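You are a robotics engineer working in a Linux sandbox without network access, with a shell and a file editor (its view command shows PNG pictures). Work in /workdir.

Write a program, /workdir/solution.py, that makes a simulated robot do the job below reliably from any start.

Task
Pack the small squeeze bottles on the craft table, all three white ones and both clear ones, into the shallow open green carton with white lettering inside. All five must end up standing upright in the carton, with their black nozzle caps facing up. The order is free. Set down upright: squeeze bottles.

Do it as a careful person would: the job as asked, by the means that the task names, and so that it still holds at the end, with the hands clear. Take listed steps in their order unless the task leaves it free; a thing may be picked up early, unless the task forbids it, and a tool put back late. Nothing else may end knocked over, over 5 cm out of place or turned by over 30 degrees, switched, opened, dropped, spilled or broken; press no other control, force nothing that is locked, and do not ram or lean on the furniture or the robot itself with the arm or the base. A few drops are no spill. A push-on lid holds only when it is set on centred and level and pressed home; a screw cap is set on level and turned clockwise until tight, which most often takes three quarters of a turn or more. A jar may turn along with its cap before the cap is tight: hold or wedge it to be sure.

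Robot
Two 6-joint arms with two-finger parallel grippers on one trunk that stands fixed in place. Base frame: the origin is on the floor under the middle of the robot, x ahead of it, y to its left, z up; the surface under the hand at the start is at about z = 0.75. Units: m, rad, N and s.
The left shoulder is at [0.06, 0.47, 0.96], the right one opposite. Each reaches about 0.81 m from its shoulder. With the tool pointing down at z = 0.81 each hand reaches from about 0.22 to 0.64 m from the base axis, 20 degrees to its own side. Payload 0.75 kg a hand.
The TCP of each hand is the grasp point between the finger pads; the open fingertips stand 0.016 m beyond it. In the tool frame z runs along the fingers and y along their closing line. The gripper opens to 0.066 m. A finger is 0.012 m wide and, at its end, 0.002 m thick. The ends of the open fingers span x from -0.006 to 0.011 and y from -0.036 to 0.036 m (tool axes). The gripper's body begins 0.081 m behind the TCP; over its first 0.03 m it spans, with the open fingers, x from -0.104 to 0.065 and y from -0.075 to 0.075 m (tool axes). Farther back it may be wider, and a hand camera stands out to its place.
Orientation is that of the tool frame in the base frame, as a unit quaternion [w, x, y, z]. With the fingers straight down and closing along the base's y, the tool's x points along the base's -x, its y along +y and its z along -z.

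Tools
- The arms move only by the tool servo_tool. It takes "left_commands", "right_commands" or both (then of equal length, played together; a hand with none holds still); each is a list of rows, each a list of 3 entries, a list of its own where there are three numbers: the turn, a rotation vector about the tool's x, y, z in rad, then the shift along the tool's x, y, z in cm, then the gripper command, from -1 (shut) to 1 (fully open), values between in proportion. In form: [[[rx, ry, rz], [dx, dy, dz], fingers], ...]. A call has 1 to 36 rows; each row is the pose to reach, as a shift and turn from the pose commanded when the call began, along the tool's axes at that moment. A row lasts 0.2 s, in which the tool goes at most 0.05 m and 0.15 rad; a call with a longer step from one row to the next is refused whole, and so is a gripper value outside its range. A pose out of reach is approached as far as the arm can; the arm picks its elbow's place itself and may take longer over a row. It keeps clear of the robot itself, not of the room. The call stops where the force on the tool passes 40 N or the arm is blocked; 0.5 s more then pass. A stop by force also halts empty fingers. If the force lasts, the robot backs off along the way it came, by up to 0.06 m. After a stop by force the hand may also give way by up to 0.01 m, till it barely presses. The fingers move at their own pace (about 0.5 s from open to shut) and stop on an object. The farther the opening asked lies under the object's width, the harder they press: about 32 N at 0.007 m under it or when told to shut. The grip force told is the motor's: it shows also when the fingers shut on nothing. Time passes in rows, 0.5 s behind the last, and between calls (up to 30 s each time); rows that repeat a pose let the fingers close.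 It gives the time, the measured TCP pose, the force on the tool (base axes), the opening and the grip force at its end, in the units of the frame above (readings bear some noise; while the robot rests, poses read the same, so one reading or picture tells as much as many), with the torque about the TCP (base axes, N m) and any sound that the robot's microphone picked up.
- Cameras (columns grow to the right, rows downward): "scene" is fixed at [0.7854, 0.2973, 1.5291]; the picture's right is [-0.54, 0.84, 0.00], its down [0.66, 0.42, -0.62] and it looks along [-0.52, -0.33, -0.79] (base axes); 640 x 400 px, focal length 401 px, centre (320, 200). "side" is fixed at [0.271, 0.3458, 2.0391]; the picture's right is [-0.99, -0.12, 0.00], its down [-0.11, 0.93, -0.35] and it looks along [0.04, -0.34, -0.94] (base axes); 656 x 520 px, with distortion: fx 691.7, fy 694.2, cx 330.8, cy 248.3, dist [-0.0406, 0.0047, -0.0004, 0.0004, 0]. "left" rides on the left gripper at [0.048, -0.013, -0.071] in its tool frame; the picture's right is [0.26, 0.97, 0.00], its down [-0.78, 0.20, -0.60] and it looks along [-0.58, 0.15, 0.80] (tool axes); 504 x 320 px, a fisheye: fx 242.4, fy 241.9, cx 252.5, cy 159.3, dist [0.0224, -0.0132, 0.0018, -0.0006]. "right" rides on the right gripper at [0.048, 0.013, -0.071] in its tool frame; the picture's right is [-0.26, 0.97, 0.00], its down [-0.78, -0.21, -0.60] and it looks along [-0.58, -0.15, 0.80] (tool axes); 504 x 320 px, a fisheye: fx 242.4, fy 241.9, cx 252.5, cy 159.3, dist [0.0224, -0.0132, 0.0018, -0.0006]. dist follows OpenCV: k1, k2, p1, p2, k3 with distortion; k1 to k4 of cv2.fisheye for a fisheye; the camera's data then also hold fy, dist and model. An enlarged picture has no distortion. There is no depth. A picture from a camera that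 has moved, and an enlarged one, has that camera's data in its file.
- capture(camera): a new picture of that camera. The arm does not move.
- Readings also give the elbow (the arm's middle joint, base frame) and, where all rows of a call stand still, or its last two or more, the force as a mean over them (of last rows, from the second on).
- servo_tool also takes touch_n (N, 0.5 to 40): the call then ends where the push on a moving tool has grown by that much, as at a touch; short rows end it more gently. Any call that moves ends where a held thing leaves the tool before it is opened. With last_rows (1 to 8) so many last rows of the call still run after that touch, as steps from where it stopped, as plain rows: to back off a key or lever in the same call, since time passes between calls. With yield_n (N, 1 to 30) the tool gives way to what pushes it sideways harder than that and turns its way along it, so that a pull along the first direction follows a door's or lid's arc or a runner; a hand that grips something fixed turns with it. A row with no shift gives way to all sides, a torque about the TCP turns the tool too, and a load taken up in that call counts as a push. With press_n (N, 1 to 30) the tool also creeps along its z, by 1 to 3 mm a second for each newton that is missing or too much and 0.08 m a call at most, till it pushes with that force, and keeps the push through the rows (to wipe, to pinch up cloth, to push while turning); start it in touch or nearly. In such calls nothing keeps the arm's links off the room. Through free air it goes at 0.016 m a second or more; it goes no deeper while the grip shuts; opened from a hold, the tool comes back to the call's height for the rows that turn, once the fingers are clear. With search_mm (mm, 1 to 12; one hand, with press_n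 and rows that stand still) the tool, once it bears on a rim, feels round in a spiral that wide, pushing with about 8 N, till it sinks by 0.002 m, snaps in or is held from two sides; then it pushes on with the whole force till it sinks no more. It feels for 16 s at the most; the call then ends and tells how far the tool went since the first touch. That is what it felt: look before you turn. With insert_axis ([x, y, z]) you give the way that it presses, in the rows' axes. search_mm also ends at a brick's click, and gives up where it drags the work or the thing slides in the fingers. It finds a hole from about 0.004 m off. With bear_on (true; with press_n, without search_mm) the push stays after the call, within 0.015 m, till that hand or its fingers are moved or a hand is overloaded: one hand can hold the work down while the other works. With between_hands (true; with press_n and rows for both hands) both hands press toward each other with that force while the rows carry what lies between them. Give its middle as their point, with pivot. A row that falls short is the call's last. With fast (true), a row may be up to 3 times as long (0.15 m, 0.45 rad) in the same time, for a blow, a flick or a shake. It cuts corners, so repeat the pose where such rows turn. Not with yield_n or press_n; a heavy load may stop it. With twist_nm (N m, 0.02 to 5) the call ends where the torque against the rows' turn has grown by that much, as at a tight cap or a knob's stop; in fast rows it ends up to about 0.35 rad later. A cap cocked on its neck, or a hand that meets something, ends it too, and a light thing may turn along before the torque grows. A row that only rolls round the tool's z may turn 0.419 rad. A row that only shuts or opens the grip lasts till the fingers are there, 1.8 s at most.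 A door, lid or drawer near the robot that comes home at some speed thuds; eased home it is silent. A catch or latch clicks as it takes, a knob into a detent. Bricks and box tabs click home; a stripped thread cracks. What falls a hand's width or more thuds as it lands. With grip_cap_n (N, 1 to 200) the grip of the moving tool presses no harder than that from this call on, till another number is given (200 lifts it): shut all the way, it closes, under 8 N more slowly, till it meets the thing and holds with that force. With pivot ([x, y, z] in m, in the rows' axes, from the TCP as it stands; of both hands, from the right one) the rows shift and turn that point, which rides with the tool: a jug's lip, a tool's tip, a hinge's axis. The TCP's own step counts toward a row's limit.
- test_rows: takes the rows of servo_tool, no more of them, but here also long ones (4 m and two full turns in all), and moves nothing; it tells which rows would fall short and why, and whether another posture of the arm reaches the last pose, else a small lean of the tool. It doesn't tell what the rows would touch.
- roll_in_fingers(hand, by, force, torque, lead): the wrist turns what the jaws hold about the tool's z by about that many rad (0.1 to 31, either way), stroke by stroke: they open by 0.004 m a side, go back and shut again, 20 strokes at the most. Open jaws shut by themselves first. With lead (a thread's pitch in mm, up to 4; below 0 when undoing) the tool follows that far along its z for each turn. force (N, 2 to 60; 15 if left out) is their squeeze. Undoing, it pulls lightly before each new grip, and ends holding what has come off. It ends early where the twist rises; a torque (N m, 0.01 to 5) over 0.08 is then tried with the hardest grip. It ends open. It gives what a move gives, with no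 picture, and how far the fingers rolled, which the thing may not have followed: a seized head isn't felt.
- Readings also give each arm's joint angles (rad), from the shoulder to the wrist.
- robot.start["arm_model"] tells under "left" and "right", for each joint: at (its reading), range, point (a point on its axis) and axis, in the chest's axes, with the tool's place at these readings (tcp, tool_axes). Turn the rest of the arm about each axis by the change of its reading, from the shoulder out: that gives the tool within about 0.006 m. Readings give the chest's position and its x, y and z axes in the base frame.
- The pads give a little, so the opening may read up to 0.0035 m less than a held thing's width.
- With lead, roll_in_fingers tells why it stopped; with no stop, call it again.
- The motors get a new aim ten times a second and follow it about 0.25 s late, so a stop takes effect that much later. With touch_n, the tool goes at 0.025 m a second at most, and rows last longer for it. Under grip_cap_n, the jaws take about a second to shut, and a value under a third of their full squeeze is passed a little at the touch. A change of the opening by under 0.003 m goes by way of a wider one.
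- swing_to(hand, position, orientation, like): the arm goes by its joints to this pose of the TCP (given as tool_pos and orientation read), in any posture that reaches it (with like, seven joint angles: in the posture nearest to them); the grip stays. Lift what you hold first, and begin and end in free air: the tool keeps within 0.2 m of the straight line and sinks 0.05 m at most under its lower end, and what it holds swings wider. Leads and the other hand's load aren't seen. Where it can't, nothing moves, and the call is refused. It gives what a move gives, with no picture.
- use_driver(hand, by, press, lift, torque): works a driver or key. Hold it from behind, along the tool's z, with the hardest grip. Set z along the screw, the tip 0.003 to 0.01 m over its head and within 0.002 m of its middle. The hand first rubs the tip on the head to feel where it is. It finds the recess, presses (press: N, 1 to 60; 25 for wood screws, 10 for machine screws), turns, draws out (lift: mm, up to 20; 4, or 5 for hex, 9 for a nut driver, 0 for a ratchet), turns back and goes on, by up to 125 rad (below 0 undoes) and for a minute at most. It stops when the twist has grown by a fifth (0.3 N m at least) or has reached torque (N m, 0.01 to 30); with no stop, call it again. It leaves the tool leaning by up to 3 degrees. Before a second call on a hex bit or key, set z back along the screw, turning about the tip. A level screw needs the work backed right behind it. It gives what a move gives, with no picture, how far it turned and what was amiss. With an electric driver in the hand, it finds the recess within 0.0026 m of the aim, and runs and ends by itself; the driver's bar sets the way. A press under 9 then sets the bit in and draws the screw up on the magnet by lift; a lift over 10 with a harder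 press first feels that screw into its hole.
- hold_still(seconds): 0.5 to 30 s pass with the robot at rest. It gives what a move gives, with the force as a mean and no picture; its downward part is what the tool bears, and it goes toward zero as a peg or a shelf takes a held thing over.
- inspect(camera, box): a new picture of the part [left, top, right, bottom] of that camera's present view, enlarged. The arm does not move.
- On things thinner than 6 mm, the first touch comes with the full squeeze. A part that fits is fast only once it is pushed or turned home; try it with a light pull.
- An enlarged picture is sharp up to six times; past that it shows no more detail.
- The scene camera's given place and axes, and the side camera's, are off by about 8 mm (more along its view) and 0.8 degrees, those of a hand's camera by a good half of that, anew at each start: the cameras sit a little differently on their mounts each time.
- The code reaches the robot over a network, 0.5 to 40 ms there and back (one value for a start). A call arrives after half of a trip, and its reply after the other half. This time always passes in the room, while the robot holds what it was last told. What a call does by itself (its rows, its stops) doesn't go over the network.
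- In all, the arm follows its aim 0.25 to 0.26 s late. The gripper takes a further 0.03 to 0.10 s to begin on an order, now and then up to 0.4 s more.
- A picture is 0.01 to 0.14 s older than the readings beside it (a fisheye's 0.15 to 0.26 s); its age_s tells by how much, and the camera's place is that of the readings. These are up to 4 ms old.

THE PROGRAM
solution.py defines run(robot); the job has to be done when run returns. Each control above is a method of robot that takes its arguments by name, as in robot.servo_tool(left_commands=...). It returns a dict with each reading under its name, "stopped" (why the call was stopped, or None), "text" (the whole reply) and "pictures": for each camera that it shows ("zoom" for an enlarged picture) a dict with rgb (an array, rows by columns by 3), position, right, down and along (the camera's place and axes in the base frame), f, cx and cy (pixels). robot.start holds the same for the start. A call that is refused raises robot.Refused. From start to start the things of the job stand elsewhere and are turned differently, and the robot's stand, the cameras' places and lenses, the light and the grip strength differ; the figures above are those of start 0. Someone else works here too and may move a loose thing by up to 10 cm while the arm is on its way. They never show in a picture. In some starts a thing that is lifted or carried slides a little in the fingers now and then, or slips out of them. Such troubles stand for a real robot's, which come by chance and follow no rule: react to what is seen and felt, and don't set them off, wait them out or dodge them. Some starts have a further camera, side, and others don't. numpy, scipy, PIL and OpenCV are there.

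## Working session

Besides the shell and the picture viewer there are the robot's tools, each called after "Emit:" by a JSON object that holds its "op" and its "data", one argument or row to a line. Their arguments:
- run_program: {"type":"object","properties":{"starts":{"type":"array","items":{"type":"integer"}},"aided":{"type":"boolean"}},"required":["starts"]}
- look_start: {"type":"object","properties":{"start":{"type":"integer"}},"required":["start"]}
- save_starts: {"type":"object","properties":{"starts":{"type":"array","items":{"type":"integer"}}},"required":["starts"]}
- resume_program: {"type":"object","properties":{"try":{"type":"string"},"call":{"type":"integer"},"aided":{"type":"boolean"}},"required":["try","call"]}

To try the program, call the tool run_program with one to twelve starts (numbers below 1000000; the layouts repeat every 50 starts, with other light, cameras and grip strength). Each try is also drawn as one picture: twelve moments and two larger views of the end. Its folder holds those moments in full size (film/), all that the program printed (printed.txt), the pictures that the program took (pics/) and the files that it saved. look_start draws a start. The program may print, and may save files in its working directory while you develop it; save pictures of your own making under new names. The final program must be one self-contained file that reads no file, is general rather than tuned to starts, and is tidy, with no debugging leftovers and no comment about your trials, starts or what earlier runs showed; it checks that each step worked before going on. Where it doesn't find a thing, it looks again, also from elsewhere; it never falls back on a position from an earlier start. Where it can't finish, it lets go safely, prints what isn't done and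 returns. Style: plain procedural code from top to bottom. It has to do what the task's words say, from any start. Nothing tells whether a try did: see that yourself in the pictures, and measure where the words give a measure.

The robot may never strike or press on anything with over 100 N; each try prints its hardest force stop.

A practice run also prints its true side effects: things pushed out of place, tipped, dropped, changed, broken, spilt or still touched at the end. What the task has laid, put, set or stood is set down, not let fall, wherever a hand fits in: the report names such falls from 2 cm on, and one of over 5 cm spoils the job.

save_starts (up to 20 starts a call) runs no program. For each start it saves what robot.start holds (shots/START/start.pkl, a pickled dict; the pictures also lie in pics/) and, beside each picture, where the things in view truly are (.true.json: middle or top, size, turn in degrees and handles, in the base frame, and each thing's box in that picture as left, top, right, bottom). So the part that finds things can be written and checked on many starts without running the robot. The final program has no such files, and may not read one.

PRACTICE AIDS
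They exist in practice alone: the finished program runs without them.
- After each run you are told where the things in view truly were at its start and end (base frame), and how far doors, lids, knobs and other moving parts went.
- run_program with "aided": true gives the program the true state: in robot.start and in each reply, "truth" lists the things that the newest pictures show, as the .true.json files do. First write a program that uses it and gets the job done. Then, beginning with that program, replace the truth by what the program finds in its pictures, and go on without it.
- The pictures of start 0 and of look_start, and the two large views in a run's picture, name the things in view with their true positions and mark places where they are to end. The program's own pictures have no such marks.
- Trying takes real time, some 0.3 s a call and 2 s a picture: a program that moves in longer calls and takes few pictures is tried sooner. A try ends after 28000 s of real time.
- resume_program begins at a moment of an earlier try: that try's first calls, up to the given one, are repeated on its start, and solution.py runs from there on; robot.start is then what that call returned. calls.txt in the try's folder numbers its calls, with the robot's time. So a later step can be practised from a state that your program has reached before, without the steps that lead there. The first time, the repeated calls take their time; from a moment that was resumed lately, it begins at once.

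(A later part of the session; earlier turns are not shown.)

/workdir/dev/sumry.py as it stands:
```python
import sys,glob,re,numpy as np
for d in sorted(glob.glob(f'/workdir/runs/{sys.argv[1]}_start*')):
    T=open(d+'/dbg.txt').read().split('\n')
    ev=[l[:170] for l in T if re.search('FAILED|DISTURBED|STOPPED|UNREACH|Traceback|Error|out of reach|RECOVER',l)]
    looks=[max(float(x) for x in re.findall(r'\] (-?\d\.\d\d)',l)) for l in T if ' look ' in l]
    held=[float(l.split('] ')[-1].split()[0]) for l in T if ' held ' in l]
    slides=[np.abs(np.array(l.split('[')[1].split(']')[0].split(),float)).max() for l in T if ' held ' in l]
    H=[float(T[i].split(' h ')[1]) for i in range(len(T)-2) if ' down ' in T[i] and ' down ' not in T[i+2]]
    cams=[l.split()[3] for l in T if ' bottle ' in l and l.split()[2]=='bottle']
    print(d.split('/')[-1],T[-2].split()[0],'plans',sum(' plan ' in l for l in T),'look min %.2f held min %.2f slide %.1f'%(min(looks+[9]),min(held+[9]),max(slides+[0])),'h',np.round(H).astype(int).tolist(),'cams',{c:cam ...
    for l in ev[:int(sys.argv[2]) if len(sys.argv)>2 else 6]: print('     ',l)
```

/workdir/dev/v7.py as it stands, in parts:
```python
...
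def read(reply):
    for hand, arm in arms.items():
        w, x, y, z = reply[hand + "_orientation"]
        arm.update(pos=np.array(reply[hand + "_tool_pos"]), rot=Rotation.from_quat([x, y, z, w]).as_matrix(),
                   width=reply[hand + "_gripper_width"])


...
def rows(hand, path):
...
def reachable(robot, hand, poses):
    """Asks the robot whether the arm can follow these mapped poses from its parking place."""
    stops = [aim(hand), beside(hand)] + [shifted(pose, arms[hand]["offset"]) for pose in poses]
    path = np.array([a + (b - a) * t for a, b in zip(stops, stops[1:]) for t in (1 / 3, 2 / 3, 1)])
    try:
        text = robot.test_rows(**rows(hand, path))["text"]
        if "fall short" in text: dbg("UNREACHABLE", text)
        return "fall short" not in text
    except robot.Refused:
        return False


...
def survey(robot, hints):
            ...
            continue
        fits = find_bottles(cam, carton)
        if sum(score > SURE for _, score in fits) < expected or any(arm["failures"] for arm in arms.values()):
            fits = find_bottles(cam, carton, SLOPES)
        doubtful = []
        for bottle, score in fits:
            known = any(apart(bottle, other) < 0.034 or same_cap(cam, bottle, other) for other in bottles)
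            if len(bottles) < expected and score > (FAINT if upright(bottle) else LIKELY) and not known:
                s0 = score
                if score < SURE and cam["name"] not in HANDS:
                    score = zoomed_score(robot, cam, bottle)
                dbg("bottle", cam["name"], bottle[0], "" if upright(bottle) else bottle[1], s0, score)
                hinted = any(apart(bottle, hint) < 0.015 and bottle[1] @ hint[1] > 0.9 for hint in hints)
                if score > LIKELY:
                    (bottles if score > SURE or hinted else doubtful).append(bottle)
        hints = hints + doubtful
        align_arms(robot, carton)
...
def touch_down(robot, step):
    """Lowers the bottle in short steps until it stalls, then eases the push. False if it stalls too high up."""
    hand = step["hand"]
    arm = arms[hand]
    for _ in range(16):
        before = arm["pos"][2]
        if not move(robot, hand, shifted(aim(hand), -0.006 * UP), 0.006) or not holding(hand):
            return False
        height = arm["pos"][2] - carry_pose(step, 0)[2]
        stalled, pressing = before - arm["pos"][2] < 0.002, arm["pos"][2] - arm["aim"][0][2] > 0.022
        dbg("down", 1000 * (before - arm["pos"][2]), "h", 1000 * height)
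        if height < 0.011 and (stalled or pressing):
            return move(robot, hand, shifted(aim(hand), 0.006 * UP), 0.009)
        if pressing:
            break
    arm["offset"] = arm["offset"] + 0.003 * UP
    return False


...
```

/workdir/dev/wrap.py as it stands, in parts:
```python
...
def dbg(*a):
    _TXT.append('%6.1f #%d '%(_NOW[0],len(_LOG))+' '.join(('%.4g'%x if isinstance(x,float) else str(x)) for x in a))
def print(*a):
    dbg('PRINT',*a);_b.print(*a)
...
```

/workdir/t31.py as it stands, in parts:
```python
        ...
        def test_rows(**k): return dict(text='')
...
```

Emit:
{"op": "run_program", "data": {
  "starts": [601,604,607,611,614,618],
  "aided": true
}}

```text
start 601: the program ran to its end; ended at 981 s after 553 calls; force stops 0; side effects: dropper was dropped, not set down; medium was dropped, not set down; picture: runs/023_start601/film.png
truly, at the start (base frame, m): white squeeze bottle middle [0.635, -0.096, 0.794], turned -8.0 degrees; green paint carton middle [0.592, 0.023, 0.768], turned -177.0 degrees; clear squeeze bottle middle [0.417, 0.172, 0.794], turned 51.0 degrees; white squeeze bottle middle [0.271, -0.206, 0.794], turned 6.0 degrees; white squeeze bottle middle [0.3, 0.167, 0.794], turned 119.0 degrees; clear squeeze bottle middle [0.419, 0.002, 0.794], turned -5.0 degrees; nozzle cap middle [0.3, 0.167, 0.85], turned 119.0 degrees; nozzle cap middle [0.271, -0.206, 0.85], turned 6.0 degrees; nozzle cap middle [0.417, 0.172, 0.85], turned 51.0 degrees; nozzle cap middle [0.419, 0.002, 0.85], turned -5.0 degrees; nozzle cap middle [0.635, -0.096, 0.85], turned -8.0 degrees; spare palette middle [0.605, -0.265, 0.756], turned 180.0 degrees; dial middle [0.55, -0.42, 0.798], turned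 to 0.0 degrees (shut 0.0, open 355.0); kitchen timer middle [0.55, -0.42, 0.767], turned -90.0 degrees; bottle cap middle [0.723, -0.414, 0.945], turned 170.0 degrees; work card middle [0.58, 0.32, 0.75], turned -90.0 degrees
truly, at the end (base frame, m): white squeeze bottle middle [0.594, -0.009, 0.818], turned -14.0 degrees; green paint carton middle [0.592, 0.023, 0.768], turned -177.0 degrees; clear squeeze bottle middle [0.652, 0.064, 0.818], turned 1.0 degrees; white squeeze bottle middle [0.526, -0.012, 0.818], turned -63.0 degrees; white squeeze bottle middle [0.592, 0.054, 0.818], turned 46.0 degrees; clear squeeze bottle middle [0.522, 0.052, 0.818], turned 115.0 degrees
truly, parts that move: dial turns from 0 (shut) to 355 (open) degrees: 0 at the start, 0 to 0 on the way, 0 at the end; dryer switch slides from 0 (shut) to 12 (open) mm: -0 at the start, -0 to -0 on the way, -0 at the end
All 5 bottles stand upright in the carton.

start 604: the program ran to its end; ended at 742 s after 446 calls; force stops 0; side effects: medium was dropped, not set down; dropper was dropped, not set down; picture: runs/023_start604/film.png
truly, at the start (base frame, m): white squeeze bottle middle [0.587, -0.235, 0.794], turned 142.0 degrees; green paint carton middle [0.57, -0.007, 0.768], turned 113.0 degrees; clear squeeze bottle middle [0.424, 0.196, 0.794], turned 100.0 degrees; white squeeze bottle middle [0.386, -0.214, 0.794], turned -94.0 degrees; white squeeze bottle middle [0.384, 0.135, 0.794], turned -137.0 degrees; clear squeeze bottle middle [0.271, -0.245, 0.794], turned -25.0 degrees; nozzle cap middle [0.384, 0.135, 0.85], turned -137.0 degrees; nozzle cap middle [0.424, 0.196, 0.85], turned 100.0 degrees; nozzle cap middle [0.386, -0.214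, 0.85], turned -94.0 degrees; nozzle cap middle [0.587, -0.235, 0.85], turned 142.0 degrees; nozzle cap middle [0.271, -0.245, 0.85], turned -25.0 degrees; dial middle [0.55, -0.52, 0.798], turned to 0.0 degrees (shut 0.0, open 355.0); spare palette middle [0.605, -0.365, 0.756], turned 180.0 degrees; kitchen timer middle [0.55, -0.52, 0.767], turned -90.0 degrees; bottle cap middle [0.723, -0.514, 0.945], turned 170.0 degrees; work card middle [0.58, 0.22, 0.75], turned -90.0 degrees
truly, at the end (base frame, m): white squeeze bottle middle [0.57, -0.082, 0.818], turned -158.0 degrees; green paint carton middle [0.57, -0.007, 0.768], turned 113.0 degrees; clear squeeze bottle middle [0.524, 0.034, 0.818], turned -178.0 degrees; white squeeze bottle middle [0.544, -0.014, 0.818], turned -41.0 degrees; white squeeze bottle middle [0.588, 0.046, 0.818], turned -165.0 degrees; clear squeeze bottle middle [0.628, -0.055, 0.818], turned -114.0 degrees
truly, parts that move: dial turns from 0 (shut) to 355 (open) degrees: 0 at the start, 0 to 0 on the way, 0 at the end; dryer switch slides from 0 (shut) to 12 (open) mm: -0 at the start, -0 to -0 on the way, -0 at the end; dryer fan turns from 0 (shut) to 360 (open) degrees: -0.1 at the start, -0.1 to -0.1 on the way, -0.1 at the end
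All 5 bottles stand upright in the carton.

start 607: the program ran to its end; ended at 885 s after 430 calls; force stops 0; side effects: medium was dropped, not set down; dropper was dropped, not set down; picture: runs/023_start607/film.png
truly, at the start (base frame, m): white squeeze bottle middle [0.529, -0.119, 0.794], turned -46.0 degrees; green paint carton middle [0.434, 0.075, 0.768], turned -11.0 degrees; clear squeeze bottle middle [0.307, 0.212, 0.794], turned 10.0 degrees; white squeeze bottle middle [0.314, -0.219, 0.794], turned -164.0 degrees; white squeeze bottle middle [0.277, 0.321, 0.794], turned 159.0 degrees; clear squeeze bottle middle [0.29, -0.111, 0.794], turned -168.0 degrees; nozzle cap middle [0.307, 0.212, 0.85], turned 10.0 degrees; nozzle cap middle [0.277, 0.321, 0.85], turned 159.0 degrees; mug lid middle [0.583, -0.576, 0.88], turned 180.0 degrees; small painted cloth middle [0.535, -0.812, 0.751], its own corners [[0.675, -0.755, 0.75], [0.429, -0.703, 0.751], [0.395, -0.869, 0.75], [0.64, -0.921, 0.75]], 100% lying open; stoneware jar middle [0.455, -0.57, 0.802], turned 180.0 degrees; nozzle cap middle [0.29, -0.111, 0.85], turned -168.0 degrees; white travel mug middle [0.583, -0.576, 0.813], turned 180.0 degrees; blue brush middle [0.499, -0.945, 0.753], turned 7.0 degrees; cranberry soda bottle middle [0.673, -0.623, 0.856], turned 168.0 degrees; spare water cup middle [0.675, -0.715, 0.787], turned -160.0 degrees
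truly, at the end (base frame, m): white squeeze bottle middle [0.363, 0.063, 0.818], turned -8.0 degrees; green paint carton middle [0.434, 0.075, 0.768], turned -11.0 degrees; clear squeeze bottle middle [0.432, 0.108, 0.818], turned -39.0 degrees; white squeeze bottle middle [0.454, 0.041, 0.818], turned 158.0 degrees; white squeeze bottle middle [0.369, 0.12, 0.818], turned 114.0 degrees; clear squeeze bottle middle [0.504, 0.089, 0.818], turned -80.0 degrees; stoneware jar middle [0.455, -0.57, 0.802], turned 180.0 degrees; hair dryer plug middle [0.475, 0.55, 0.802], turned 0.0 degrees; used round brush middle [0.209, -1.051, 0.841], turned -180.0 degrees
truly, parts that move: dial turns from 0 (shut) to 355 (open) degrees: 0 at the start, 0 to 0 on the way, 0 at the end; dryer switch slides from 0 (shut) to 12 (open) mm: -0 at the start, -0 to -0 on the way, -0 at the end
All 5 bottles stand upright in the carton.

start 611: the program ran to its end; ended at 682 s after 402 calls; force stops 0; side effects: medium was dropped, not set down; dropper was dropped, not set down; picture: runs/023_start611/film.png
truly, at the start (base frame, m): white squeeze bottle middle [0.443, -0.202, 0.794], turned 133.0 degrees; green paint carton middle [0.509, 0.059, 0.768], turned 64.0 degrees; clear squeeze bottle middle [0.434, 0.309, 0.794], turned 20.0 degrees; white squeeze bottle middle [0.326, -0.128, 0.794], turned -106.0 degrees; white squeeze bottle middle [0.324, 0.166, 0.794], turned -161.0 degrees; clear squeeze bottle middle [0.419, -0.12, 0.794], turned 39.0 degrees; nozzle cap middle [0.419, -0.12, 0.85], turned 39.0 degrees; nozzle cap middle [0.326, -0.128, 0.85], turned -106.0 degrees; nozzle cap middle [0.443, -0.202, 0.85], turned 133.0 degrees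; nozzle cap middle [0.324, 0.166, 0.85], turned -161.0 degrees; nozzle cap middle [0.434, 0.309, 0.85], turned 20.0 degrees; spare palette middle [0.605, -0.265, 0.756], turned 180.0 degrees; dial middle [0.55, -0.42, 0.798], turned to 0.0 degrees (shut 0.0, open 355.0); kitchen timer middle [0.55, -0.42, 0.767], turned -90.0 degrees; work card middle [0.58, 0.32, 0.75], turned -90.0 degrees; bottle cap middle [0.723, -0.414, 0.945], turned 170.0 degrees
truly, at the end (base frame, m): white squeeze bottle middle [0.451, 0.014, 0.818], turned -101.0 degrees; green paint carton middle [0.509, 0.059, 0.768], turned 64.0 degrees; clear squeeze bottle middle [0.52, 0.13, 0.818], turned 8.0 degrees; white squeeze bottle middle [0.549, 0.062, 0.818], turned -92.0 degrees; white squeeze bottle middle [0.478, 0.071, 0.818], turned -112.0 degrees; clear squeeze bottle middle [0.53, 0.003, 0.818], turned 29.0 degrees
truly, parts that move: dial turns from 0 (shut) to 355 (open) degrees: 0 at the start, 0 to 0 on the way, 0 at the end; dryer switch slides from 0 (shut) to 12 (open) mm: -0 at the start, -0 to -0 on the way, -0 at the end
All 5 bottles stand upright in the carton.

start 614: the program ran to its end; ended at 977 s after 578 calls; force stops 3, the hardest at 46 N; side effects: medium was dropped, not set down; medium was dropped, not set down; picture: runs/023_start614/film.png
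truly, at the start (base frame, m): white squeeze bottle middle [0.333, -0.173, 0.794], turned 15.0 degrees; green paint carton middle [0.436, 0.086, 0.768], turned -109.0 degrees; clear squeeze bottle middle [0.291, 0.332, 0.794], turned -157.0 degrees; white squeeze bottle middle [0.317, -0.083, 0.794], turned 14.0 degrees; white squeeze bottle middle [0.234, 0.393, 0.794], turned 141.0 degrees; clear squeeze bottle middle [0.278, 0.064, 0.794], turned 49.0 degrees; nozzle cap middle [0.317, -0.083, 0.85], turned 14.0 degrees; nozzle cap middle [0.278, 0.064, 0.85], turned 49.0 degrees; nozzle cap middle [0.291, 0.332, 0.85], turned -157.0 degrees; nozzle cap middle [0.333, -0.173, 0.85], turned 15.0 degrees; nozzle cap middle [0.234, 0.393, 0.85], turned 141.0 degrees; work card middle [0.48, 0.37, 0.75], turned -90.0 degrees; rubber stamp middle [0.59, 0.35, 0.786], turned -90.0 degrees; hair dryer cord middle [0.554, 0.49, 0.769]; hair dryer plug middle [0.475, 0.6, 0.802], turned 0.0 degrees; spare palette middle [0.505, -0.215, 0.756], turned 180.0 degrees
truly, at the end (base frame, m): white squeeze bottle middle [0.447, 0.01, 0.818], turned 65.0 degrees; green paint carton middle [0.436, 0.086, 0.768], turned -109.0 degrees; clear squeeze bottle middle [0.435, 0.158, 0.818], turned -140.0 degrees; white squeeze bottle middle [0.49, 0.134, 0.818], turned -147.0 degrees; white squeeze bottle middle [0.391, 0.033, 0.818], turned 4.0 degrees; clear squeeze bottle middle [0.468, 0.074, 0.818], turned 99.0 degrees; used round brush middle [0.209, -1.001, 0.841], turned -180.0 degrees; stoneware jar middle [0.455, -0.52, 0.802], turned 180.0 degrees; hair dryer plug middle [0.475, 0.6, 0.802], turned 0.0 degrees; used flat brush middle [0.205, -1.01, 0.846], turned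 180.0 degrees; used filbert brush middle [0.212, -1.019, 0.836], turned 180.0 degrees; brown brush pot middle [0.23, -1.01, 0.802], turned 180.0 degrees
truly, parts that move: dial turns from 0 (shut) to 355 (open) degrees: 0 at the start, 0 to 0 on the way, 0 at the end; dryer switch slides from 0 (shut) to 12 (open) mm: -0 at the start, -0 to -0 on the way, -0 at the end
All 5 bottles stand upright in the carton.

start 618: the program ran to its end; ended at 1055 s after 580 calls; force stops 0; side effects: dropper was dropped, not set down; picture: runs/023_start618/film.png
truly, at the start (base frame, m): white squeeze bottle middle [0.309, -0.054, 0.794], turned 173.0 degrees; green paint carton middle [0.475, 0.112, 0.768], turned -85.0 degrees; clear squeeze bottle middle [0.521, 0.264, 0.794], turned 111.0 degrees; white squeeze bottle middle [0.362, -0.205, 0.794], turned -140.0 degrees; white squeeze bottle middle [0.317, 0.154, 0.794], turned -106.0 degrees; clear squeeze bottle middle [0.342, 0.048, 0.794], turned -178.0 degrees; nozzle cap middle [0.309, -0.054, 0.85], turned 173.0 degrees; nozzle cap middle [0.362, -0.205, 0.85], turned -140.0 degrees; nozzle cap middle [0.342, 0.048, 0.85], turned -178.0 degrees; nozzle cap middle [0.317, 0.154, 0.85], turned -106.0 degrees; spare palette middle [0.505, -0.215, 0.756], turned 180.0 degrees; nozzle cap middle [0.521, 0.264, 0.85], turned 111.0 degrees; dial middle [0.45, -0.37, 0.798], turned to 0.0 degrees (shut 0.0, open 355.0); kitchen timer middle [0.45, -0.37, 0.767], turned -90.0 degrees; bottle cap middle [0.623, -0.364, 0.945], turned 170.0 degrees; work card middle [0.48, 0.37, 0.75], turned -90.0 degrees
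truly, at the end (base frame, m): white squeeze bottle middle [0.513, 0.066, 0.818], turned 168.0 degrees; green paint carton middle [0.474, 0.112, 0.768], turned -84.0 degrees; clear squeeze bottle middle [0.446, 0.105, 0.818], turned -172.0 degrees; white squeeze bottle middle [0.453, 0.048, 0.818], turned -66.0 degrees; white squeeze bottle middle [0.443, 0.174, 0.818], turned -94.0 degrees; clear squeeze bottle middle [0.501, 0.159, 0.818], turned -156.0 degrees; hair dryer plug middle [0.475, 0.6, 0.802], turned 0.0 degrees; used round brush middle [0.21, -1.001, 0.841], turned -180.0 degrees; used flat brush middle [0.205, -1.01, 0.846], turned -180.0 degrees; stoneware jar middle [0.455, -0.52, 0.802], turned -180.0 degrees; used filbert brush middle [0.212, -1.019, 0.836], turned 180.0 degrees; brown brush pot middle [0.23, -1.01, 0.802], turned 180.0 degrees
truly, parts that move: dial turns from 0 (shut) to 355 (open) degrees: 0 at the start, 0 to 0 on the way, 0 at the end; dryer switch slides from 0 (shut) to 12 (open) mm: -0 at the start, -0 to -0 on the way, -0 at the end
All 5 bottles stand upright in the carton.
```

```bash
cd /workdir; python dev/sumry.py 023 22 | cut -c1-165
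```

```text
Traceback (most recent call last):
  File "/workdir/dev/sumry.py", line 7, in <module>
    slides=[np.abs(np.array(l.split('[')[1].split(']')[0].split(),float)).max() for l in T if ' held ' in l]
                            ~~~~~~~~~~~~^^^
IndexError: list index out of range
```

```bash
cd /workdir && sed -i "s/if ' held ' in l\]/if re.search(r'#\\\\d+ held ',l)]/g; s/float(l.split('\] ')\[-1\].split()\[0\])/float(l.split('] ')[-1].split()[0])/" dev/sumry.py && python dev/sumry.py 023 22 | cut -c1-165
```

```text
023_start601 981.0 plans 10 look min 0.62 held min 0.63 slide 6.3 h [6, 9, 6, 1, 0, 7, 1, 0] cams {'scene': 80}
        72.3 #41 STOPPED stopped in row 12 (left hand): the held thing left the tool; the commanded pose is now the measured one
        72.3 #41 PICK FAILED
        83.9 #47 RECOVER shove carton [-0.0444 -0.08    0.    ]
       108.9 #53 DISTURBED [0.5715 0.0112 0.0404]
       108.9 #53 PICK FAILED
       120.5 #61 UNREACHABLE left hand would fall short: row 22, 23, 24 (row 22: the arm would meet the robot's body; short by 0.018 m and 0.0 rad; another posture o
       281.3 #152 RECOVER shove bottles [-0.0903  0.0183  0.    ]
       305.6 #158 DISTURBED [0.5716 0.0114 0.0423]
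       305.6 #158 PICK FAILED
       356.8 #183 RECOVER induced drop 4.205
       360.4 #185 PICK FAILED
       411.8 #212 STOPPED stopped in row 11 (left hand): the held thing left the tool; the commanded pose is now the measured one
       411.8 #212 PICK FAILED
       680.8 #382 RECOVER induced drop 2.941
       684.4 #384 PICK FAILED
       737.6 #411 STOPPED stopped in row 13 (left hand): the held thing left the tool; the commanded pose is now the measured one
       737.6 #411 PICK FAILED
023_start604 726.2 plans 8 look min 0.16 held min 0.18 slide 11.4 h [-1, -3, -14, 1, 1, 0, 1] cams {'scene': 60}
       102.3 #68 RECOVER shove carton [-0.0365  0.0459  0.    ]
       127.9 #73 DISTURBED [ 0.5587 -0.0122  1.9694]
       127.9 #73 PICK FAILED
       179.6 #100 RECOVER induced drop 2.242
       183.0 #102 PICK FAILED
       274.2 #154 RECOVER shove bottles [0.0224 0.0415 0.    ]
       299.4 #160 DISTURBED [ 0.5587 -0.0123  1.9706]
       299.4 #160 PICK FAILED
       309.9 #168 UNREACHABLE right hand would fall short: row 16, 17 (row 16: the arm is stretched; short by 0.01 m and 0.384 rad; another posture of the arm reache
       309.9 #170 UNREACHABLE right hand would fall short: row 16, 17, 18 (row 16: the arm is stretched; short by 0.023 m and 0.436 rad; another posture of the arm r
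       309.9 #172 UNREACHABLE right hand would fall short: row 16, 17 (row 16: the arm is stretched; short by 0.028 m and 0.646 rad; another posture of the arm reach
       578.9 #344 RECOVER induced drop 1.076
       582.5 #346 PICK FAILED
023_start607 869.4 plans 10 look min 0.76 held min 0.83 slide 3.1 h [2, 9, 2, 0, -1, 2, 1] cams {'side': 11, 'scene': 60}
       118.0 #69 RECOVER shove carton [ 0.0434 -0.0063  0.    ]
       142.8 #74 DISTURBED [0.4305 0.0682 2.9419]
       142.8 #74 PICK FAILED
       205.1 #100 RECOVER induced drop 6.139
       208.7 #102 PICK FAILED
       316.3 #156 RECOVER shove bottles [-0.0986  0.0038  0.    ]
       360.9 #162 DISTURBED [0.4304 0.068  2.9423]
       360.9 #162 PICK FAILED
       601.3 #281 RECOVER induced drop 3.103
       604.9 #283 PICK FAILED
023_start611 682.4 plans 10 look min 0.72 held min 0.82 slide 4.5 h [0, -10, -2, 1, 6, -1] cams {'scene': 60}
       101.3 #68 RECOVER shove carton [-0.0554 -0.0226  0.    ]
       112.0 #73 DISTURBED [0.5202 0.0626 1.1118]
       112.0 #73 PICK FAILED
       164.1 #98 RECOVER induced drop 3.53
       167.6 #100 PICK FAILED
       213.2 #120 STOPPED stopped in row 3 (right hand): the force on the tool changed by as much as was asked; the commanded pose now lies on the row's line, as far
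       215.7 #123 STOPPED stopped in row 1 (right hand): the force on the tool changed by as much as was asked; the commanded pose now lies on the row's line, as far
       267.9 #153 RECOVER shove bottles [-0.0335 -0.0135  0.    ]
       294.1 #158 DISTURBED [0.5202 0.0626 1.1122]
       294.1 #158 PICK FAILED
       481.9 #274 STOPPED stopped in row 10 (right hand): the held thing left the tool; the commanded pose is now the measured one
       481.9 #274 PICK FAILED
       531.3 #301 RECOVER induced drop 3.525
       535.0 #303 PICK FAILED
023_start614 977.0 plans 8 look min 0.23 held min 0.16 slide 25.3 h [0, -5, 9, 2, 0, -13, -13, 7, 1, -1] cams {'scene': 79}
       111.5 #68 RECOVER shove carton [ 0.021  -0.0457  0.    ]
       134.6 #73 DISTURBED [0.4323 0.0771 1.2387]
       134.6 #73 PICK FAILED
       183.0 #98 RECOVER induced drop 5.143
       186.8 #100 PICK FAILED
       227.1 #122 STOPPED stopped in row 3 (left hand): the force on the tool changed by as much as was asked; the commanded pose now lies on the row's line, as far 
       281.5 #157 RECOVER shove bottles [-0.0049  0.0458  0.    ]
       305.5 #163 DISTURBED [0.4324 0.0772 1.2385]
       305.5 #163 PICK FAILED
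       568.4 #328 RECOVER induced drop 1.678
       572.0 #330 PICK FAILED
       608.3 #351 STOPPED stopped in row 2 (left hand): the force on the tool passed its limit at 46 N (the readings are from after the stop); the commanded pose is 
       608.3 #351 PICK FAILED
       648.0 #374 STOPPED stopped in row 2 (left hand): the force on the tool changed by as much as was asked; the commanded pose now lies on the row's line, as far 
       684.7 #398 STOPPED stopped in row 2 (left hand): the force on the tool passed its limit at 40 N (the readings are from after the stop); the commanded pose is 
       684.7 #398 PUT FAILED
       743.6 #428 STOPPED stopped in row 1 (left hand): the force on the tool passed its limit at 40 N (the readings are from after the stop); the commanded pose is 
023_start618 1054.8 plans 8 look min 0.12 held min 0.13 slide 28.3 h [0, -1, -1, -2, 1, 2, 2, -2, 1, 2] cams {'side': 1, 'scene': 79}
       101.5 #70 RECOVER shove carton [0.0336 0.0305 0.    ]
       110.3 #75 DISTURBED [0.465  0.089  1.6529]
       110.3 #75 PICK FAILED
       161.9 #99 RECOVER induced drop 0.7363
       165.3 #101 PICK FAILED
       206.8 #121 STOPPED stopped in row 2 (left hand): the force on the tool changed by as much as was asked; the commanded pose now lies on the row's line, as far 
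       206.8 #121 PICK FAILED
       217.8 #128 RECOVER shove bottles [ 0.0303 -0.0308  0.    ]
       244.5 #134 DISTURBED [0.4632 0.0888 1.6765]
       244.5 #134 PICK FAILED
       380.1 #201 STOPPED stopped in row 3 (left hand): the force on the tool changed by as much as was asked; the commanded pose now lies on the row's line, as far 
       481.2 #247 STOPPED stopped in row 3 (right hand): the force on the tool changed by as much as was asked; the commanded pose now lies on the row's line, as far
       483.6 #250 STOPPED stopped in row 1 (right hand): the force on the tool changed by as much as was asked; the commanded pose now lies on the row's line, as far
       717.8 #387 RECOVER induced drop 5.489
       721.7 #389 PICK FAILED
       818.1 #444 UNREACHABLE left hand would fall short: row 16, 17, 18 (row 16: the arm is stretched; short by 0.008 m and 0.087 rad; another posture of the arm re
```

```bash
cd /workdir && d=runs/023_start614; awk '$1>572 && $1<760' $d/dbg.txt | grep -v "watch\| bottle scene.*\]  0\| carton \|1.06 " | cut -c1-190
```

```text
 572.7 #331 move left [ 0.2366  0.3913  1.     -0.1535 -0.1239 -0.4337] err [-2.   0.5 -8.5] F [0.6, -0.5, -8.0] w 0.0003 
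 574.8 #332 move left [0.2899 0.47   1.0602 0.     0.     0.    ] err [-2.  -1.7 -9. ] F [1.0, -1.2, -5.7] w 0.0658 
 577.5 #333 move left [0.1743 0.6695 1.0602 1.05   0.     0.    ] err [-2.1 -3.8 -4.7] F [-3.1, -8.3, -5.1] w 0.0658 
 577.5 #335 bottle scene [0.2249 0.3847 0.7672] [ 0.9989 -0.0457 -0.0086] 0.7796 0.7796
 577.5 #336 aside 15.56 left (0.018, 0.06) [ 0.2249  0.3847  0.7672  0.9989 -0.0457 -0.0086] take [ 0.246   0.3856  0.7738 -0.0434 -0.2626 -0.0089] goal [ 0.2815  0.23    0.768  -0.0292 -0.9
 595.8 #338 move left [0.2899 0.47   1.0602 0.     0.     0.    ] err [-4.1  0.  -4. ] F [-9.6, -0.4, -5.2] w 0.0598 
 597.1 #339 move left [ 0.2523  0.4325  0.985  -0.0434 -0.2626 -0.0089] err [-0.5  0.7 -3. ] F [10.5, 0.1, 3.5] w 0.0598 
 598.1 #340 move left [ 0.2523  0.4325  0.925  -0.0434 -0.2626 -0.0089] err [-1.7  0.1  1.4] F [1.0, -1.9, 6.8] w 0.0598 
 600.1 #343 look 0.05 tcp [0.2507 0.4325 0.9251] [ 10. -12. -14.][-0.5  1.4  8.3] 0.91 [ 10. -12. -13.][-0.4  1.4  8. ] 0.91 [ 10. -12. -14.][-0.6  1.6  9.1] 0.91
 601.4 #344 move left [ 0.2344  0.4252  0.925  -0.0593 -0.2614  0.1556] err [-1.2  0.1 -1.9] F [9.2, 2.7, 2.8] w 0.0598 
 603.1 #345 move left [ 0.2471  0.4012  0.8334 -0.0593 -0.2614  0.1556] err [-0.9  0.5  0.9] F [2.3, 2.4, 7.7] w 0.0598 
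 604.1 #347 look 0.016 tcp [0.246  0.4015 0.8339] [ 1. 10. -4.][-0.3 -0.   1.6] 0.77 [-3.  8.  1.][-0.1  2.   0.6] 0.74
 605.4 #348 move left [ 0.2536  0.4005  0.796  -0.0672 -0.2605  0.1843] err [ 0.6 -0.7  1.1] F [3.5, 2.7, 6.0] w 0.0598 
 606.4 #350 look 0.01 tcp [0.254  0.3998 0.7966] [-2.  2.  8.][ 0.5  0.3 -3.7] 0.70 [-4. -0.  9.][ 0.5  2.4 -3.3] 0.65
 608.3 #351 STOPPED stopped in row 2 (left hand): the force on the tool passed its limit at 46 N (the readings are from after the stop); the commanded pose is now the measured one
 608.3 #351 move left [ 0.2612  0.3937  0.7647 -0.0435 -0.2626  0.1165] err [-7.4  3.1 11.7] F [1.0, 5.6, 6.6] w 0.0597 
 608.3 #351 PICK FAILED
 611.4 #352 move left [ 0.2349  0.4373  0.94   -0.04   -0.2613  0.1324] err [-2.8 -0.9 -4.9] F [2.6, -2.7, -10.4] w 0.0598 
 612.5 #353 move left [ 0.2349  0.4373  1.     -0.04   -0.2613  0.1324] err [-1.8 -0.6 -6. ] F [1.6, -1.7, -8.5] w 0.0598 
 614.0 #354 move left [0.2899 0.47   1.0602 0.     0.     0.    ] err [-2.4  0.  -2.4] F [-7.7, 0.9, -6.9] w 0.0656 
 617.4 #356 move left [0.1743 0.6695 1.0602 1.05   0.     0.    ] err [-2.1 -3.3 -3.5] F [-2.9, -8.5, -4.8] w 0.0656 
 617.4 #358 bottle scene [0.225  0.3846 0.7672] [ 0.999  -0.0448 -0.0087] 0.779 0.779
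 617.4 #359 aside 19.71 left (0.018, 0.06) [ 0.225   0.3846  0.7672  0.999  -0.0448 -0.0087] take [ 0.2461  0.3854  0.7738 -0.0425 -0.2626 -0.009 ] goal [ 0.2815  0.23    0.768  -0.0292 -0.9
 635.1 #361 move left [0.2899 0.47   1.0602 0.     0.     0.    ] err [-3.6  1.2 -3.6] F [-7.9, 0.3, -5.1] w 0.0596 
 636.5 #362 move left [ 0.2523  0.4323  0.985  -0.0425 -0.2626 -0.009 ] err [-0.2  1.1 -2.7] F [9.5, 0.0, 3.4] w 0.0596 
 637.4 #363 move left [ 0.2523  0.4323  0.925  -0.0425 -0.2626 -0.009 ] err [-1.   1.4  1.5] F [0.1, -1.3, 6.9] w 0.0596 
 639.2 #366 look 0.05 tcp [0.2509 0.4339 0.9247] [ 10. -12. -15.][-0.4  1.2  7.3] 0.91 [ 10. -12. -16.][-0.5  1.2  8.1] 0.91 [ 10. -12. -15.][-0.5  1.4  8.1] 0.91
 640.6 #367 move left [ 0.2379  0.4253  0.925  -0.0568 -0.2617  0.1376] err [-1.3  1.2 -2.7] F [9.5, 3.7, 1.8] w 0.0596 
 642.3 #368 move left [ 0.2492  0.401   0.8319 -0.0568 -0.2617  0.1376] err [0.5 1.2 0.9] F [2.3, 1.5, 7.2] w 0.0596 
 643.3 #370 look 0.016 tcp [0.2496 0.4022 0.8324] [-3.  9.  9.][ 0.5  0.8 -5.6] 0.76 [ 5. 10. -8.][-0.5 -0.3  3.1] 0.75
 644.4 #371 move left [ 0.2544  0.3985  0.8056 -0.0164 -0.2629  0.0352] err [-4.9  0.7 -0.6] F [-7.4, 2.0, 4.5] w 0.0596 
 645.4 #373 look 0.01 tcp [0.25   0.3991 0.8045] [-2.  1.  2.][ 0.  -0.5 -0.4] 0.73 [-1.  1.  2.][ 0.  -0.5 -0.5] 0.73
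 648.0 #374 STOPPED stopped in row 2 (left hand): the force on the tool changed by as much as was asked; the commanded pose now lies on the row's line, as far along as the tool got
 648.0 #374 move left [ 0.2591  0.3907  0.7754 -0.0223 -0.2627  0.0259] err [-4.5  1.2  0.3] F [-4.3, 2.5, 1.8] w 0.0594 
 649.0 #376 look 0.01 tcp [0.2546 0.3919 0.7758] [-1.  1. -0.][-0.1  0.6  2.1] 0.63 [-1.  1. -0.][-0.1  0.8  2.1] 0.61
 651.0 #377 move left [ 0.2546  0.3919  0.7757 -0.0173 -0.2583  0.018 ] err [ 1.1 -0.3  0.6] F [-2.6, 1.1, 0.6] w 0.0331 
 654.3 #378 move left [ 0.2546  0.3919  0.995  -0.0173 -0.2583  0.018 ] err [-0.5  0.6 -5.5] F [1.8, -0.4, -10.1] w 0.0331 
 655.4 #380 held [-3.1 -1.5 -3. ] local [-31.2   0.5   7.5] axis [57.3 -0. ] 0.4711 w 0.0331
 662.7 #381 move left [ 0.2826  0.215   0.985  -1.5955  0.0024 -0.0474] err [-0.   3.3 -1.9] F [-6.9, 9.4, -4.2] w 0.0331 
 663.7 #383 held [-0.3 -1.2 -3.3] local [-28.4   0.1   9.5] axis [ -1.4 -57. ] 0.6251 w 0.0331
 667.5 #384 move left [ 0.2837  0.213   0.9668 -1.596   0.0022  0.0396] err [ 1.3  0.9 -5.4] F [7.2, -9.9, 1.0] w 0.0331 
 670.8 #386 move left [ 0.2838  0.2161  0.8101 -1.596   0.0022  0.0396] err [ 2.8 -0.3  2.6] F [1.4, -1.8, 5.6] w 0.0331 
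 672.8 #389 held [ 0.3 -0.4  0.7] local [-28.1   0.1   9.7] axis [ -1.4 -57.3] 0.5849 w 0.0331
 672.8 #389 goal [0.2815 0.23   0.768 ] local [0.0957 0.1925]
 676.8 #390 move left [ 0.2812  0.216   0.7981 -1.596   0.0022  0.0396] err [4.4 0.1 2.8] F [2.7, -1.7, 5.1] w 0.0331 
 677.7 #391 move left [ 0.2812  0.216   0.7921 -1.596   0.0022  0.0396] err [3.5 0.7 1.9] F [3.0, -2.1, 5.1] w 0.0331 
 677.7 #391 down 6.9 h 13.86
 678.6 #392 move left [ 0.2812  0.216   0.7861 -1.596   0.0022  0.0396] err [3.5 0.6 2.2] F [2.7, -0.9, 6.5] w 0.0331 
 678.6 #392 down 5.7 h 8.162
 679.5 #393 move left [ 0.2812  0.216   0.7801 -1.596   0.0022  0.0396] err [3.6 0.4 2.1] F [2.7, -2.4, 5.4] w 0.0331 
 679.5 #393 down 6.1 h 2.062
 680.4 #394 move left [ 0.2812  0.216   0.7741 -1.596   0.0022  0.0396] err [4.  0.5 4. ] F [0.6, -0.3, 9.2] w 0.0335 
 680.4 #394 down 4.1 h -2.038
 681.3 #395 move left [ 0.2812  0.216   0.7681 -1.596   0.0022  0.0396] err [4.4 0.3 7.5] F [-1.4, 3.1, 20.8] w 0.0332 
 681.3 #395 down 2.5 h -4.538
 682.2 #396 move left [ 0.2812  0.216   0.7621 -1.596   0.0022  0.0396] err [ 5.7 -1.4 10.6] F [-1.5, 2.7, 24.6] w 0.0334 
 682.2 #396 down 2.9 h -7.438
 683.6 #397 move left [ 0.2812  0.216   0.7561 -1.596   0.0022  0.0396] err [ 5.6 -1.3 11. ] F [-6.5, 7.8, 28.8] w 0.0316 
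 683.6 #397 down 5.6 h -13.04
 684.7 #398 STOPPED stopped in row 2 (left hand): the force on the tool passed its limit at 40 N (the readings are from after the stop); the commanded pose is now the measured one
 684.7 #398 move left [ 0.2812  0.216   0.7501 -1.596   0.0022  0.0396] err [ 5.4 -1.3 17.1] F [0.9, -1.3, 3.8] w 0.0316 
 684.7 #398 PUT FAILED
 687.0 #399 move left [ 0.2866  0.2147  1.     -1.5972  0.0133  0.048 ] err [ -0.8   1.5 -10.1] F [0.7, 0.4, -10.0] w 0.0316 
 691.1 #400 move left [0.2899 0.47   1.0602 0.     0.     0.    ] err [-1.   0.5 -7.5] F [0.7, -1.2, -8.2] w 0.0316 
 694.6 #402 move left [0.1743 0.6695 1.0602 1.05   0.     0.    ] err [-1.1 -3.  -4.1] F [-2.5, -8.8, -6.0] w 0.0299 
 694.6 #405 aside 5.085 left (0.05, 0.06) None take [0. 0. 0. 0. 0. 0.] goal [ 0.2815  0.17    0.768  -0.0292 -0.9996  0.    ] put [-1.6     0.0023  0.0396]
 714.9 #407 move left [0.2899 0.47   1.0602 0.     0.     0.    ] err [-4.   1.1 -4.2] F [-9.3, -0.3, -6.5] w 0.0299 
 715.9 #409 held [-25.3  -0.7   4.9] local [-53.6   0.8   9.9] axis [57.2  1.8] 0.4046 w 0.0299
 722.5 #410 move left [ 0.2838  0.1561  0.985  -1.596   0.0023  0.0396] err [-1.4  2.9 -5.8] F [-8.2, 11.0, -4.7] w 0.0299 
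 723.5 #412 held [-24.9   0.4   4. ] local [-53.3   1.2   9.4] axis [ -0.1 -57.2] 0.4463 w 0.0299
 726.8 #413 move left [ 0.285   0.1534  0.9707 -1.596   0.0023  0.0396] err [ 0.   1.  -1.6] F [2.3, -1.3, 5.6] w 0.0299 
 730.1 #415 move left [ 0.2838  0.1561  0.8101 -1.596   0.0023  0.0396] err [-0.8  0.7 -0.5] F [1.7, -2.8, 5.0] w 0.0299 
 732.0 #418 held [-25.3  -0.6   5.2] local [-53.6   0.2  10.5] axis [ -0.6 -57.1] 0.3207 w 0.0299
 732.0 #418 goal [0.2815 0.17   0.768 ] local [0.0387 0.1731]
 735.4 #419 move left [ 0.2849  0.1549  0.8018 -1.596   0.0023  0.0396] err [-2.3  2.4 -2.3] F [-2.4, 2.6, 3.2] w 0.0299 
 736.3 #420 move left [ 0.2849  0.1549  0.7958 -1.596   0.0023  0.0396] err [-1.7  1.7 -1.9] F [-0.3, 0.5, 4.7] w 0.0299 
 736.3 #420 down 5.6 h 13.76
 737.2 #421 move left [ 0.2849  0.1549  0.7898 -1.596   0.0023  0.0396] err [-1.3  0.9 -1.9] F [0.2, -2.4, 5.3] w 0.0299 
 737.2 #421 down 6 h 7.762
 738.2 #422 move left [ 0.2849  0.1549  0.7838 -1.596   0.0023  0.0396] err [-1.4  1.1 -1.5] F [0.1, -2.3, 5.0] w 0.0299 
 738.2 #422 down 5.6 h 2.162
 739.1 #423 move left [ 0.2849  0.1549  0.7778 -1.596   0.0023  0.0396] err [-1.   0.9 -1.5] F [1.7, -3.4, 5.0] w 0.0299 
 739.1 #423 down 6 h -3.838
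 740.0 #424 move left [ 0.2849  0.1549  0.7718 -1.596   0.0023  0.0396] err [-1.3  1.2 -1.3] F [1.7, -2.9, 4.9] w 0.0299 
 740.0 #424 down 5.8 h -9.638
 740.9 #425 move left [ 0.2849  0.1549  0.7658 -1.596   0.0023  0.0396] err [-1.1  1.1  1.6] F [-1.2, 1.7, 15.9] w 0.0299 
 740.9 #425 down 3.1 h -12.74
 741.8 #426 move left [ 0.2849  0.1549  0.7598 -1.596   0.0023  0.0396] err [-0.9  1.   7.4] F [-3.9, 6.7, 29.1] w 0.0302 
 741.8 #426 down 0.2 h -12.94
 742.7 #427 move left [ 0.2849  0.1549  0.7658 -1.596   0.0023  0.0396] err [-1.   1.1  1.5] F [-0.4, 0.1, 17.1] w 0.0302 
 743.6 #428 STOPPED stopped in row 1 (left hand): the force on the tool passed its limit at 40 N (the readings are from after the stop); the commanded pose is now the measured one
 743.6 #428 move left [ 0.2849  0.1549  0.7658 -1.596   0.0023  0.0396] err [-5.7  0.4  2. ] F [-2.3, 1.7, -0.3] w 0.0502 
 746.7 #429 move left [ 0.2807  0.16    0.94   -1.5935 -0.0087  0.0304] err [-2.4  1.1 -9.8] F [-1.4, -0.6, -9.3] w 0.0596 
 747.8 #430 move left [ 0.2807  0.16    1.     -1.5935 -0.0087  0.0304] err [ -1.6   0.3 -10.5] F [-0.7, -0.7, -7.8] w 0.0596 
 751.7 #431 move left [0.2899 0.47   1.0602 0.     0.     0.    ] err [-1.7  0.  -6.4] F [-1.4, -1.5, -8.0] w 0.0658 
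 755.1 #433 move left [0.1743 0.6695 1.0602 1.05   0.     0.    ] err [-0.7 -2.8 -3.7] F [-3.2, -8.1, -6.7] w 0.0658 
 755.1 #435 bottle scene [0.2764 0.1722 0.7667] [-0.0463 -0.9989  0.0034] 0.8832 0.8832
 755.1 #436 aside 7.383 left (0.05, 0.06) [ 0.2764  0.1722  0.7667 -0.0463 -0.9989  0.0034] take [ 0.2737  0.1132  0.772  -1.6172  0.0023 -0.4329] goal [ 0.28 -0.18  0.75  0.    0.    1.  ] 
```

```bash
cd /workdir && cat > t49.py <<'E'
import glob,re,numpy as np
free=[];last=[]
for f in sorted(glob.glob('runs/0[012]*/dbg.txt')):
    T=open(f).read().split('\n')
    for i,l in enumerate(T):
        m=re.search(r'#\d+ down (\S+) h (\S+)',l)
        if not m: continue
        F=re.search(r'F \[(.*?)\]',T[i-1])
        if not F: continue
        fz=float(F.group(1).split(',')[2]);d,h=float(m.group(1)),float(m.group(2))
        (last if ' down ' not in T[i+2] else free).append((d,h,fz))
free=np.array(free);last=np.array(last)
print(len(free),len(last))
print('free, high',np.percentile(free[free[:,1]>=11,2],[0,50,90,99,100]))
print('free, moved>5',np.percentile(free[free[:,0]>=5,2],[0,50,90,99,100]))
print('last',np.percentile(last[:,2],[0,5,25,50,75,95,100]))
print('last h',np.percentile(last[:,1],[0,5,25,50,75,95,100]))
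print(free[free[:,2]>13].round(1).tolist())
print('soft stalls',last[last[:,2]<7].round(1).tolist())
E
python t49.py
```

```text
1141 315
free, high [-2.5   4.8   5.8   8.58 17.1 ]
free, moved>5 [ 1.4    5.     5.98   7.348 10.5  ]
last [ 1.4   6.97  8.4   9.8  11.7  16.1  32.  ]
last h [-17.66    -2.718   -0.2161   0.5842   2.191    6.1924  11.54  ]
[[0.0, 13.9, 13.1], [0.2, 13.7, 14.5], [0.6, 13.1, 17.1], [2.3, -1.1, 21.2], [2.6, -4.1, 21.1], [2.5, -4.5, 20.8], [2.9, -7.4, 24.6], [3.1, -12.7, 15.9], [2.7, -0.7, 14.2], [2.1, -0.7, 14.0]]
soft stalls [[1.3, 1.2, 6.7], [0.2, 0.5, 5.7], [1.2, 0.6, 6.6], [1.4, 0.3, 6.3], [1.1, 7.4, 6.5], [1.2, -0.6, 5.4], [1.6, 0.4, 6.8], [1.5, 0.7, 6.9], [1.4, 1.8, 6.7], [0.2, 0.1, 6.6], [1.2, 10.1, 1.4], [0.3, -0.7, 5.3], [1.0, 6.2, 6.6], [0.3, -0.7, 6.4], [1.7, 8.7, 4.1], [1.8, 1.2, 6.5]]
```

```bash
cd /workdir && cat > t50.py <<'E'
import glob,re,numpy as np
for f in sorted(glob.glob('runs/0[012]*/dbg.txt')):
    T=open(f).read().split('\n')
    for i,l in enumerate(T):
        m=re.search(r'#\d+ down (\S+) h (\S+)',l)
        if not m or ' down ' in T[i+2] or float(m.group(2))<5.5: continue
        j=i;seq=[]
        while ' down ' in T[j]:
            m=re.search(r'#\d+ down (\S+) h (\S+)',T[j]);F=re.search(r'F \[(.*?)\]',T[j-1])
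            seq.insert(0,'(%.1f h%.0f F%s)'%(float(m.group(1)),float(m.group(2)),F.group(1).split(',')[2] if F else '?'));j-=2
        k=[x for x in T[i+1:i+3] if ' w 0.0' in x and float(x.split(' w ')[1].split()[0])>0.04][:1]
        e0=re.search(r'move \w+ \[(.*?)\] err \[(.*?)\]',T[i-1]);e1=k and re.search(r'move \w+ \[(.*?)\] err \[(.*?)\]',k[0])
        z=lambda e:1000*float(e.group(1).split()[2])+float(e.group(2).split()[2])
        print(f[5:17],*seq[-4:],'sinks on opening %.1f'%(z(e0)-z(e1)) if e1 else '')
E
python t50.py
```

```text
009_start108 (5.0 h16 F 5.0) (5.3 h11 F 5.8) (4.0 h7 F 6.7) (0.3 h6 F 10.2) sinks on opening 8.1
010_start152 (3.7 h15 F 5.2) (6.8 h8 F 4.3) (1.1 h7 F 6.5) sinks on opening 3.3
014_start506 (7.2 h15 F 5.9) (5.6 h9 F 4.8) (2.4 h7 F 7.8) (0.6 h6 F 9.5) sinks on opening 8.7
014_start506 (6.4 h15 F 6.0) (7.5 h8 F 5.9) (0.8 h7 F 9.1) sinks on opening 4.1
015_start516 (6.2 h14 F 4.8) (6.4 h8 F 4.8) (0.5 h7 F 8.9) sinks on opening 5.1
016_start510 (0.0 h14 F 13.1) (0.2 h14 F 14.5) (0.6 h13 F 17.1) (1.6 h12 F 17.9) 
016_start510 (1.2 h10 F 1.4) sinks on opening 4.6
017_start556 (6.4 h15 F 5.8) (7.9 h7 F 4.0) (1.0 h6 F 6.6) sinks on opening 4.1
019_start516 (5.4 h16 F 4.2) (6.5 h9 F 4.5) (2.5 h7 F 8.4) (0.0 h7 F 11.4) sinks on opening 9.3
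019_start516 (5.1 h15 F 4.6) (6.5 h9 F 5.8) (0.4 h9 F 10.4) sinks on opening 4.7
020_start516 (5.5 h15 F 4.9) (6.0 h9 F 4.1) (1.1 h8 F 13.0) sinks on opening 5.8
020_start516 (6.6 h16 F 3.6) (5.6 h10 F 4.1) (3.0 h7 F 8.2) (0.2 h7 F 13.3) sinks on opening 9.1
023_start601 (5.4 h12 F 4.0) (5.8 h6 F 4.9) (0.2 h6 F 11.2) sinks on opening -0.2
023_start601 (0.9 h17 F 4.9) (6.2 h10 F 3.9) (1.7 h9 F 4.1) sinks on opening 1.7
023_start601 (6.0 h17 F 6.4) (6.6 h11 F 5.6) (4.4 h6 F 8.0) (0.3 h6 F 12.4) sinks on opening 0.1
023_start601 (6.7 h17 F 5.3) (7.9 h9 F 6.3) (1.9 h7 F 9.1) sinks on opening -0.2
023_start607 (9.4 h12 F 4.2) (2.6 h9 F 6.9) (0.1 h9 F 12.9) sinks on opening 3.5
023_start611 (4.1 h16 F 3.4) (4.4 h11 F 4.1) (5.5 h6 F 4.6) (0.3 h6 F 8.9) sinks on opening 0.4
023_start614 (4.5 h14 F 4.8) (4.8 h9 F 8.7) (0.1 h9 F 18.1) sinks on opening 0.7
023_start614 (7.6 h16 F 4.6) (6.2 h10 F 4.0) (3.3 h7 F 8.6) (-0.2 h7 F 11.8) sinks on opening 1.8
```

```bash
cd /workdir && python - <<'E'
p='dev/v7.py';s=open(p).read()
def rep(a,b):
    global s
    assert s.count(a)==1,(s.count(a),a);s=s.replace(a,b)
rep('''                   width=reply[hand + "_gripper_width"])''','''                   width=reply[hand + "_gripper_width"], push=reply[hand + "_wrist_force"][2])''')
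rep('''        stalled, pressing = before - arm["pos"][2] < 0.002, arm["pos"][2] - arm["aim"][0][2] > 0.022
''','''        touching = arm["push"] > (8 if before - arm["pos"][2] < 0.002 else 14)
        pressing = arm["pos"][2] - arm["aim"][0][2] > 0.022
''')
rep("if height < 0.011 and (stalled or pressing):","if height < 0.011 and (touching or pressing):")
rep('''until it stalls, then eases the push. False if it stalls too high up."""''','''until it bears, then eases the push. False if it is held up too high."""''')
open(p,'w').write(s)
E
cat > dev/final.py <<'E'
import re,sys
out=[]
for l in open(sys.argv[1]).read().split('\n'):
    t=l.strip()
    if t.startswith('dbg(') or t.startswith('if "fall short" in text: dbg(') or t=='s0 = score': continue
    out.append(l)
s='\n'.join(out)
s=s.replace('''        text = robot.test_rows(**rows(hand, path))["text"]
        return "fall short" not in text
''','''        return "fall short" not in robot.test_rows(**rows(hand, path))["text"]
''')
assert 'dbg' not in s
open('solution.py','w').write(s)
E
python dev/final.py dev/v7.py && python -c "import solution" && (python -m pyflakes solution.py 2>&1 | head); wc -l solution.py; awk 'length>130' solution.py | wc -l; awk 'length>130 {print FILENAME":"FNR": "length}' solution.py
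```

```text
python3.13: No module named pyflakes
1203 solution.py
3
solution.py:843: 131
solution.py:857: 141
solution.py:1089: 131
```

```bash
cd /workdir && python - <<'E'
import ast,re
s=open('solution.py').read();t=ast.parse(s)
names=[n.id for n in ast.walk(t) if isinstance(n,ast.Name) and isinstance(n.ctx,ast.Load)]+[n.value.id for n in ast.walk(t) if isinstance(n,ast.Attribute) and isinstance(n.value,ast.Name)]
for n in t.body:
    if isinstance(n,ast.FunctionDef):
        if n.name not in names: print('unused fn',n.name)
        loads={x.id for x in ast.walk(n) if isinstance(x,ast.Name) and isinstance(x.ctx,ast.Load)}
        st={x.id for x in ast.walk(n) if isinstance(x,ast.Name) and isinstance(x.ctx,ast.Store)}|{a.arg for x in ast.walk(n) if isinstance(x,ast.arguments) for a in x.args}
        if st-loads-{'_'}: print(n.name,st-loads-{'_'})
    elif isinstance(n,ast.Assign):
        for x in ast.walk(n.targets[0]):
            if isinstance(x,ast.Name) and x.id not in names: print('unused const',x.id)
for i,l in enumerate(s.split('\n')):
    if len(l)>124: print(i+1,len(l),l.strip()[:140])
E
```

```text
unused fn run
406 129 scores = [carton_score(cam, np.r_[0, 0, yaw], x=np.c_[centres[:, :2], np.zeros((len(centres), 4))], reach=3) for yaw in yaws]
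572 126 read(robot.swing_to(hand=hand, position=pose[:3].tolist(), orientation=[w, x, y, z], like=[0, -0.4, 0, 2, 0, 1.5, 0]))
689 127 costs[i] += 3 * (length(change * [12, 12, 12, 1, 1, 1]) < 0.45).sum(-1) ** 2 + (length(change[..., :3]) < 0.04).sum(-1)
843 131 return plan_aside(robot, carton, bottles, [bottle for bottle in filter(upright, bottles) if bottle_gap(balls, bottle) < 0.015],
857 141 lying = [(spot + RADIUS * UP - MIDDLE * axis, axis) for spot in spots for axis in turn(np.outer((1.6, 2.4, 3.14, -2.4, -1.6), UP))[:, 0]]
945 130 fits = bottles_near(dict(zoom, position=cam["position"]), bottle, 0.004, 0.002, resting(bottle, bottle[0], 0.02, 0.002, 1), 1)
1065 125 if length(grip(bottle)[:3] - arm["pos"]) > 0.004 and not close_in(robot, hand, grip(bottle), 0.003, not upright(bottle)):
1071 126 arm.update(load=((bottle[0] - arm["pos"]) @ axes, bottle[1] @ axes), origin=dict(hand=hand, goal=found, put=step["take"]))
1089 131 for slide, lean in itertools.product((0, 0.012, 0.024, 0.036), turn(np.outer((-0.3, -0.15, 0, 0.15, 0.3), across)) @ axis):
1149 128 if not settle(robot, hand, at_height(carry_pose(step, 0), TRAVEL - 0.02), 0.012) or disturbed(robot, hand, carton, bottles):
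```

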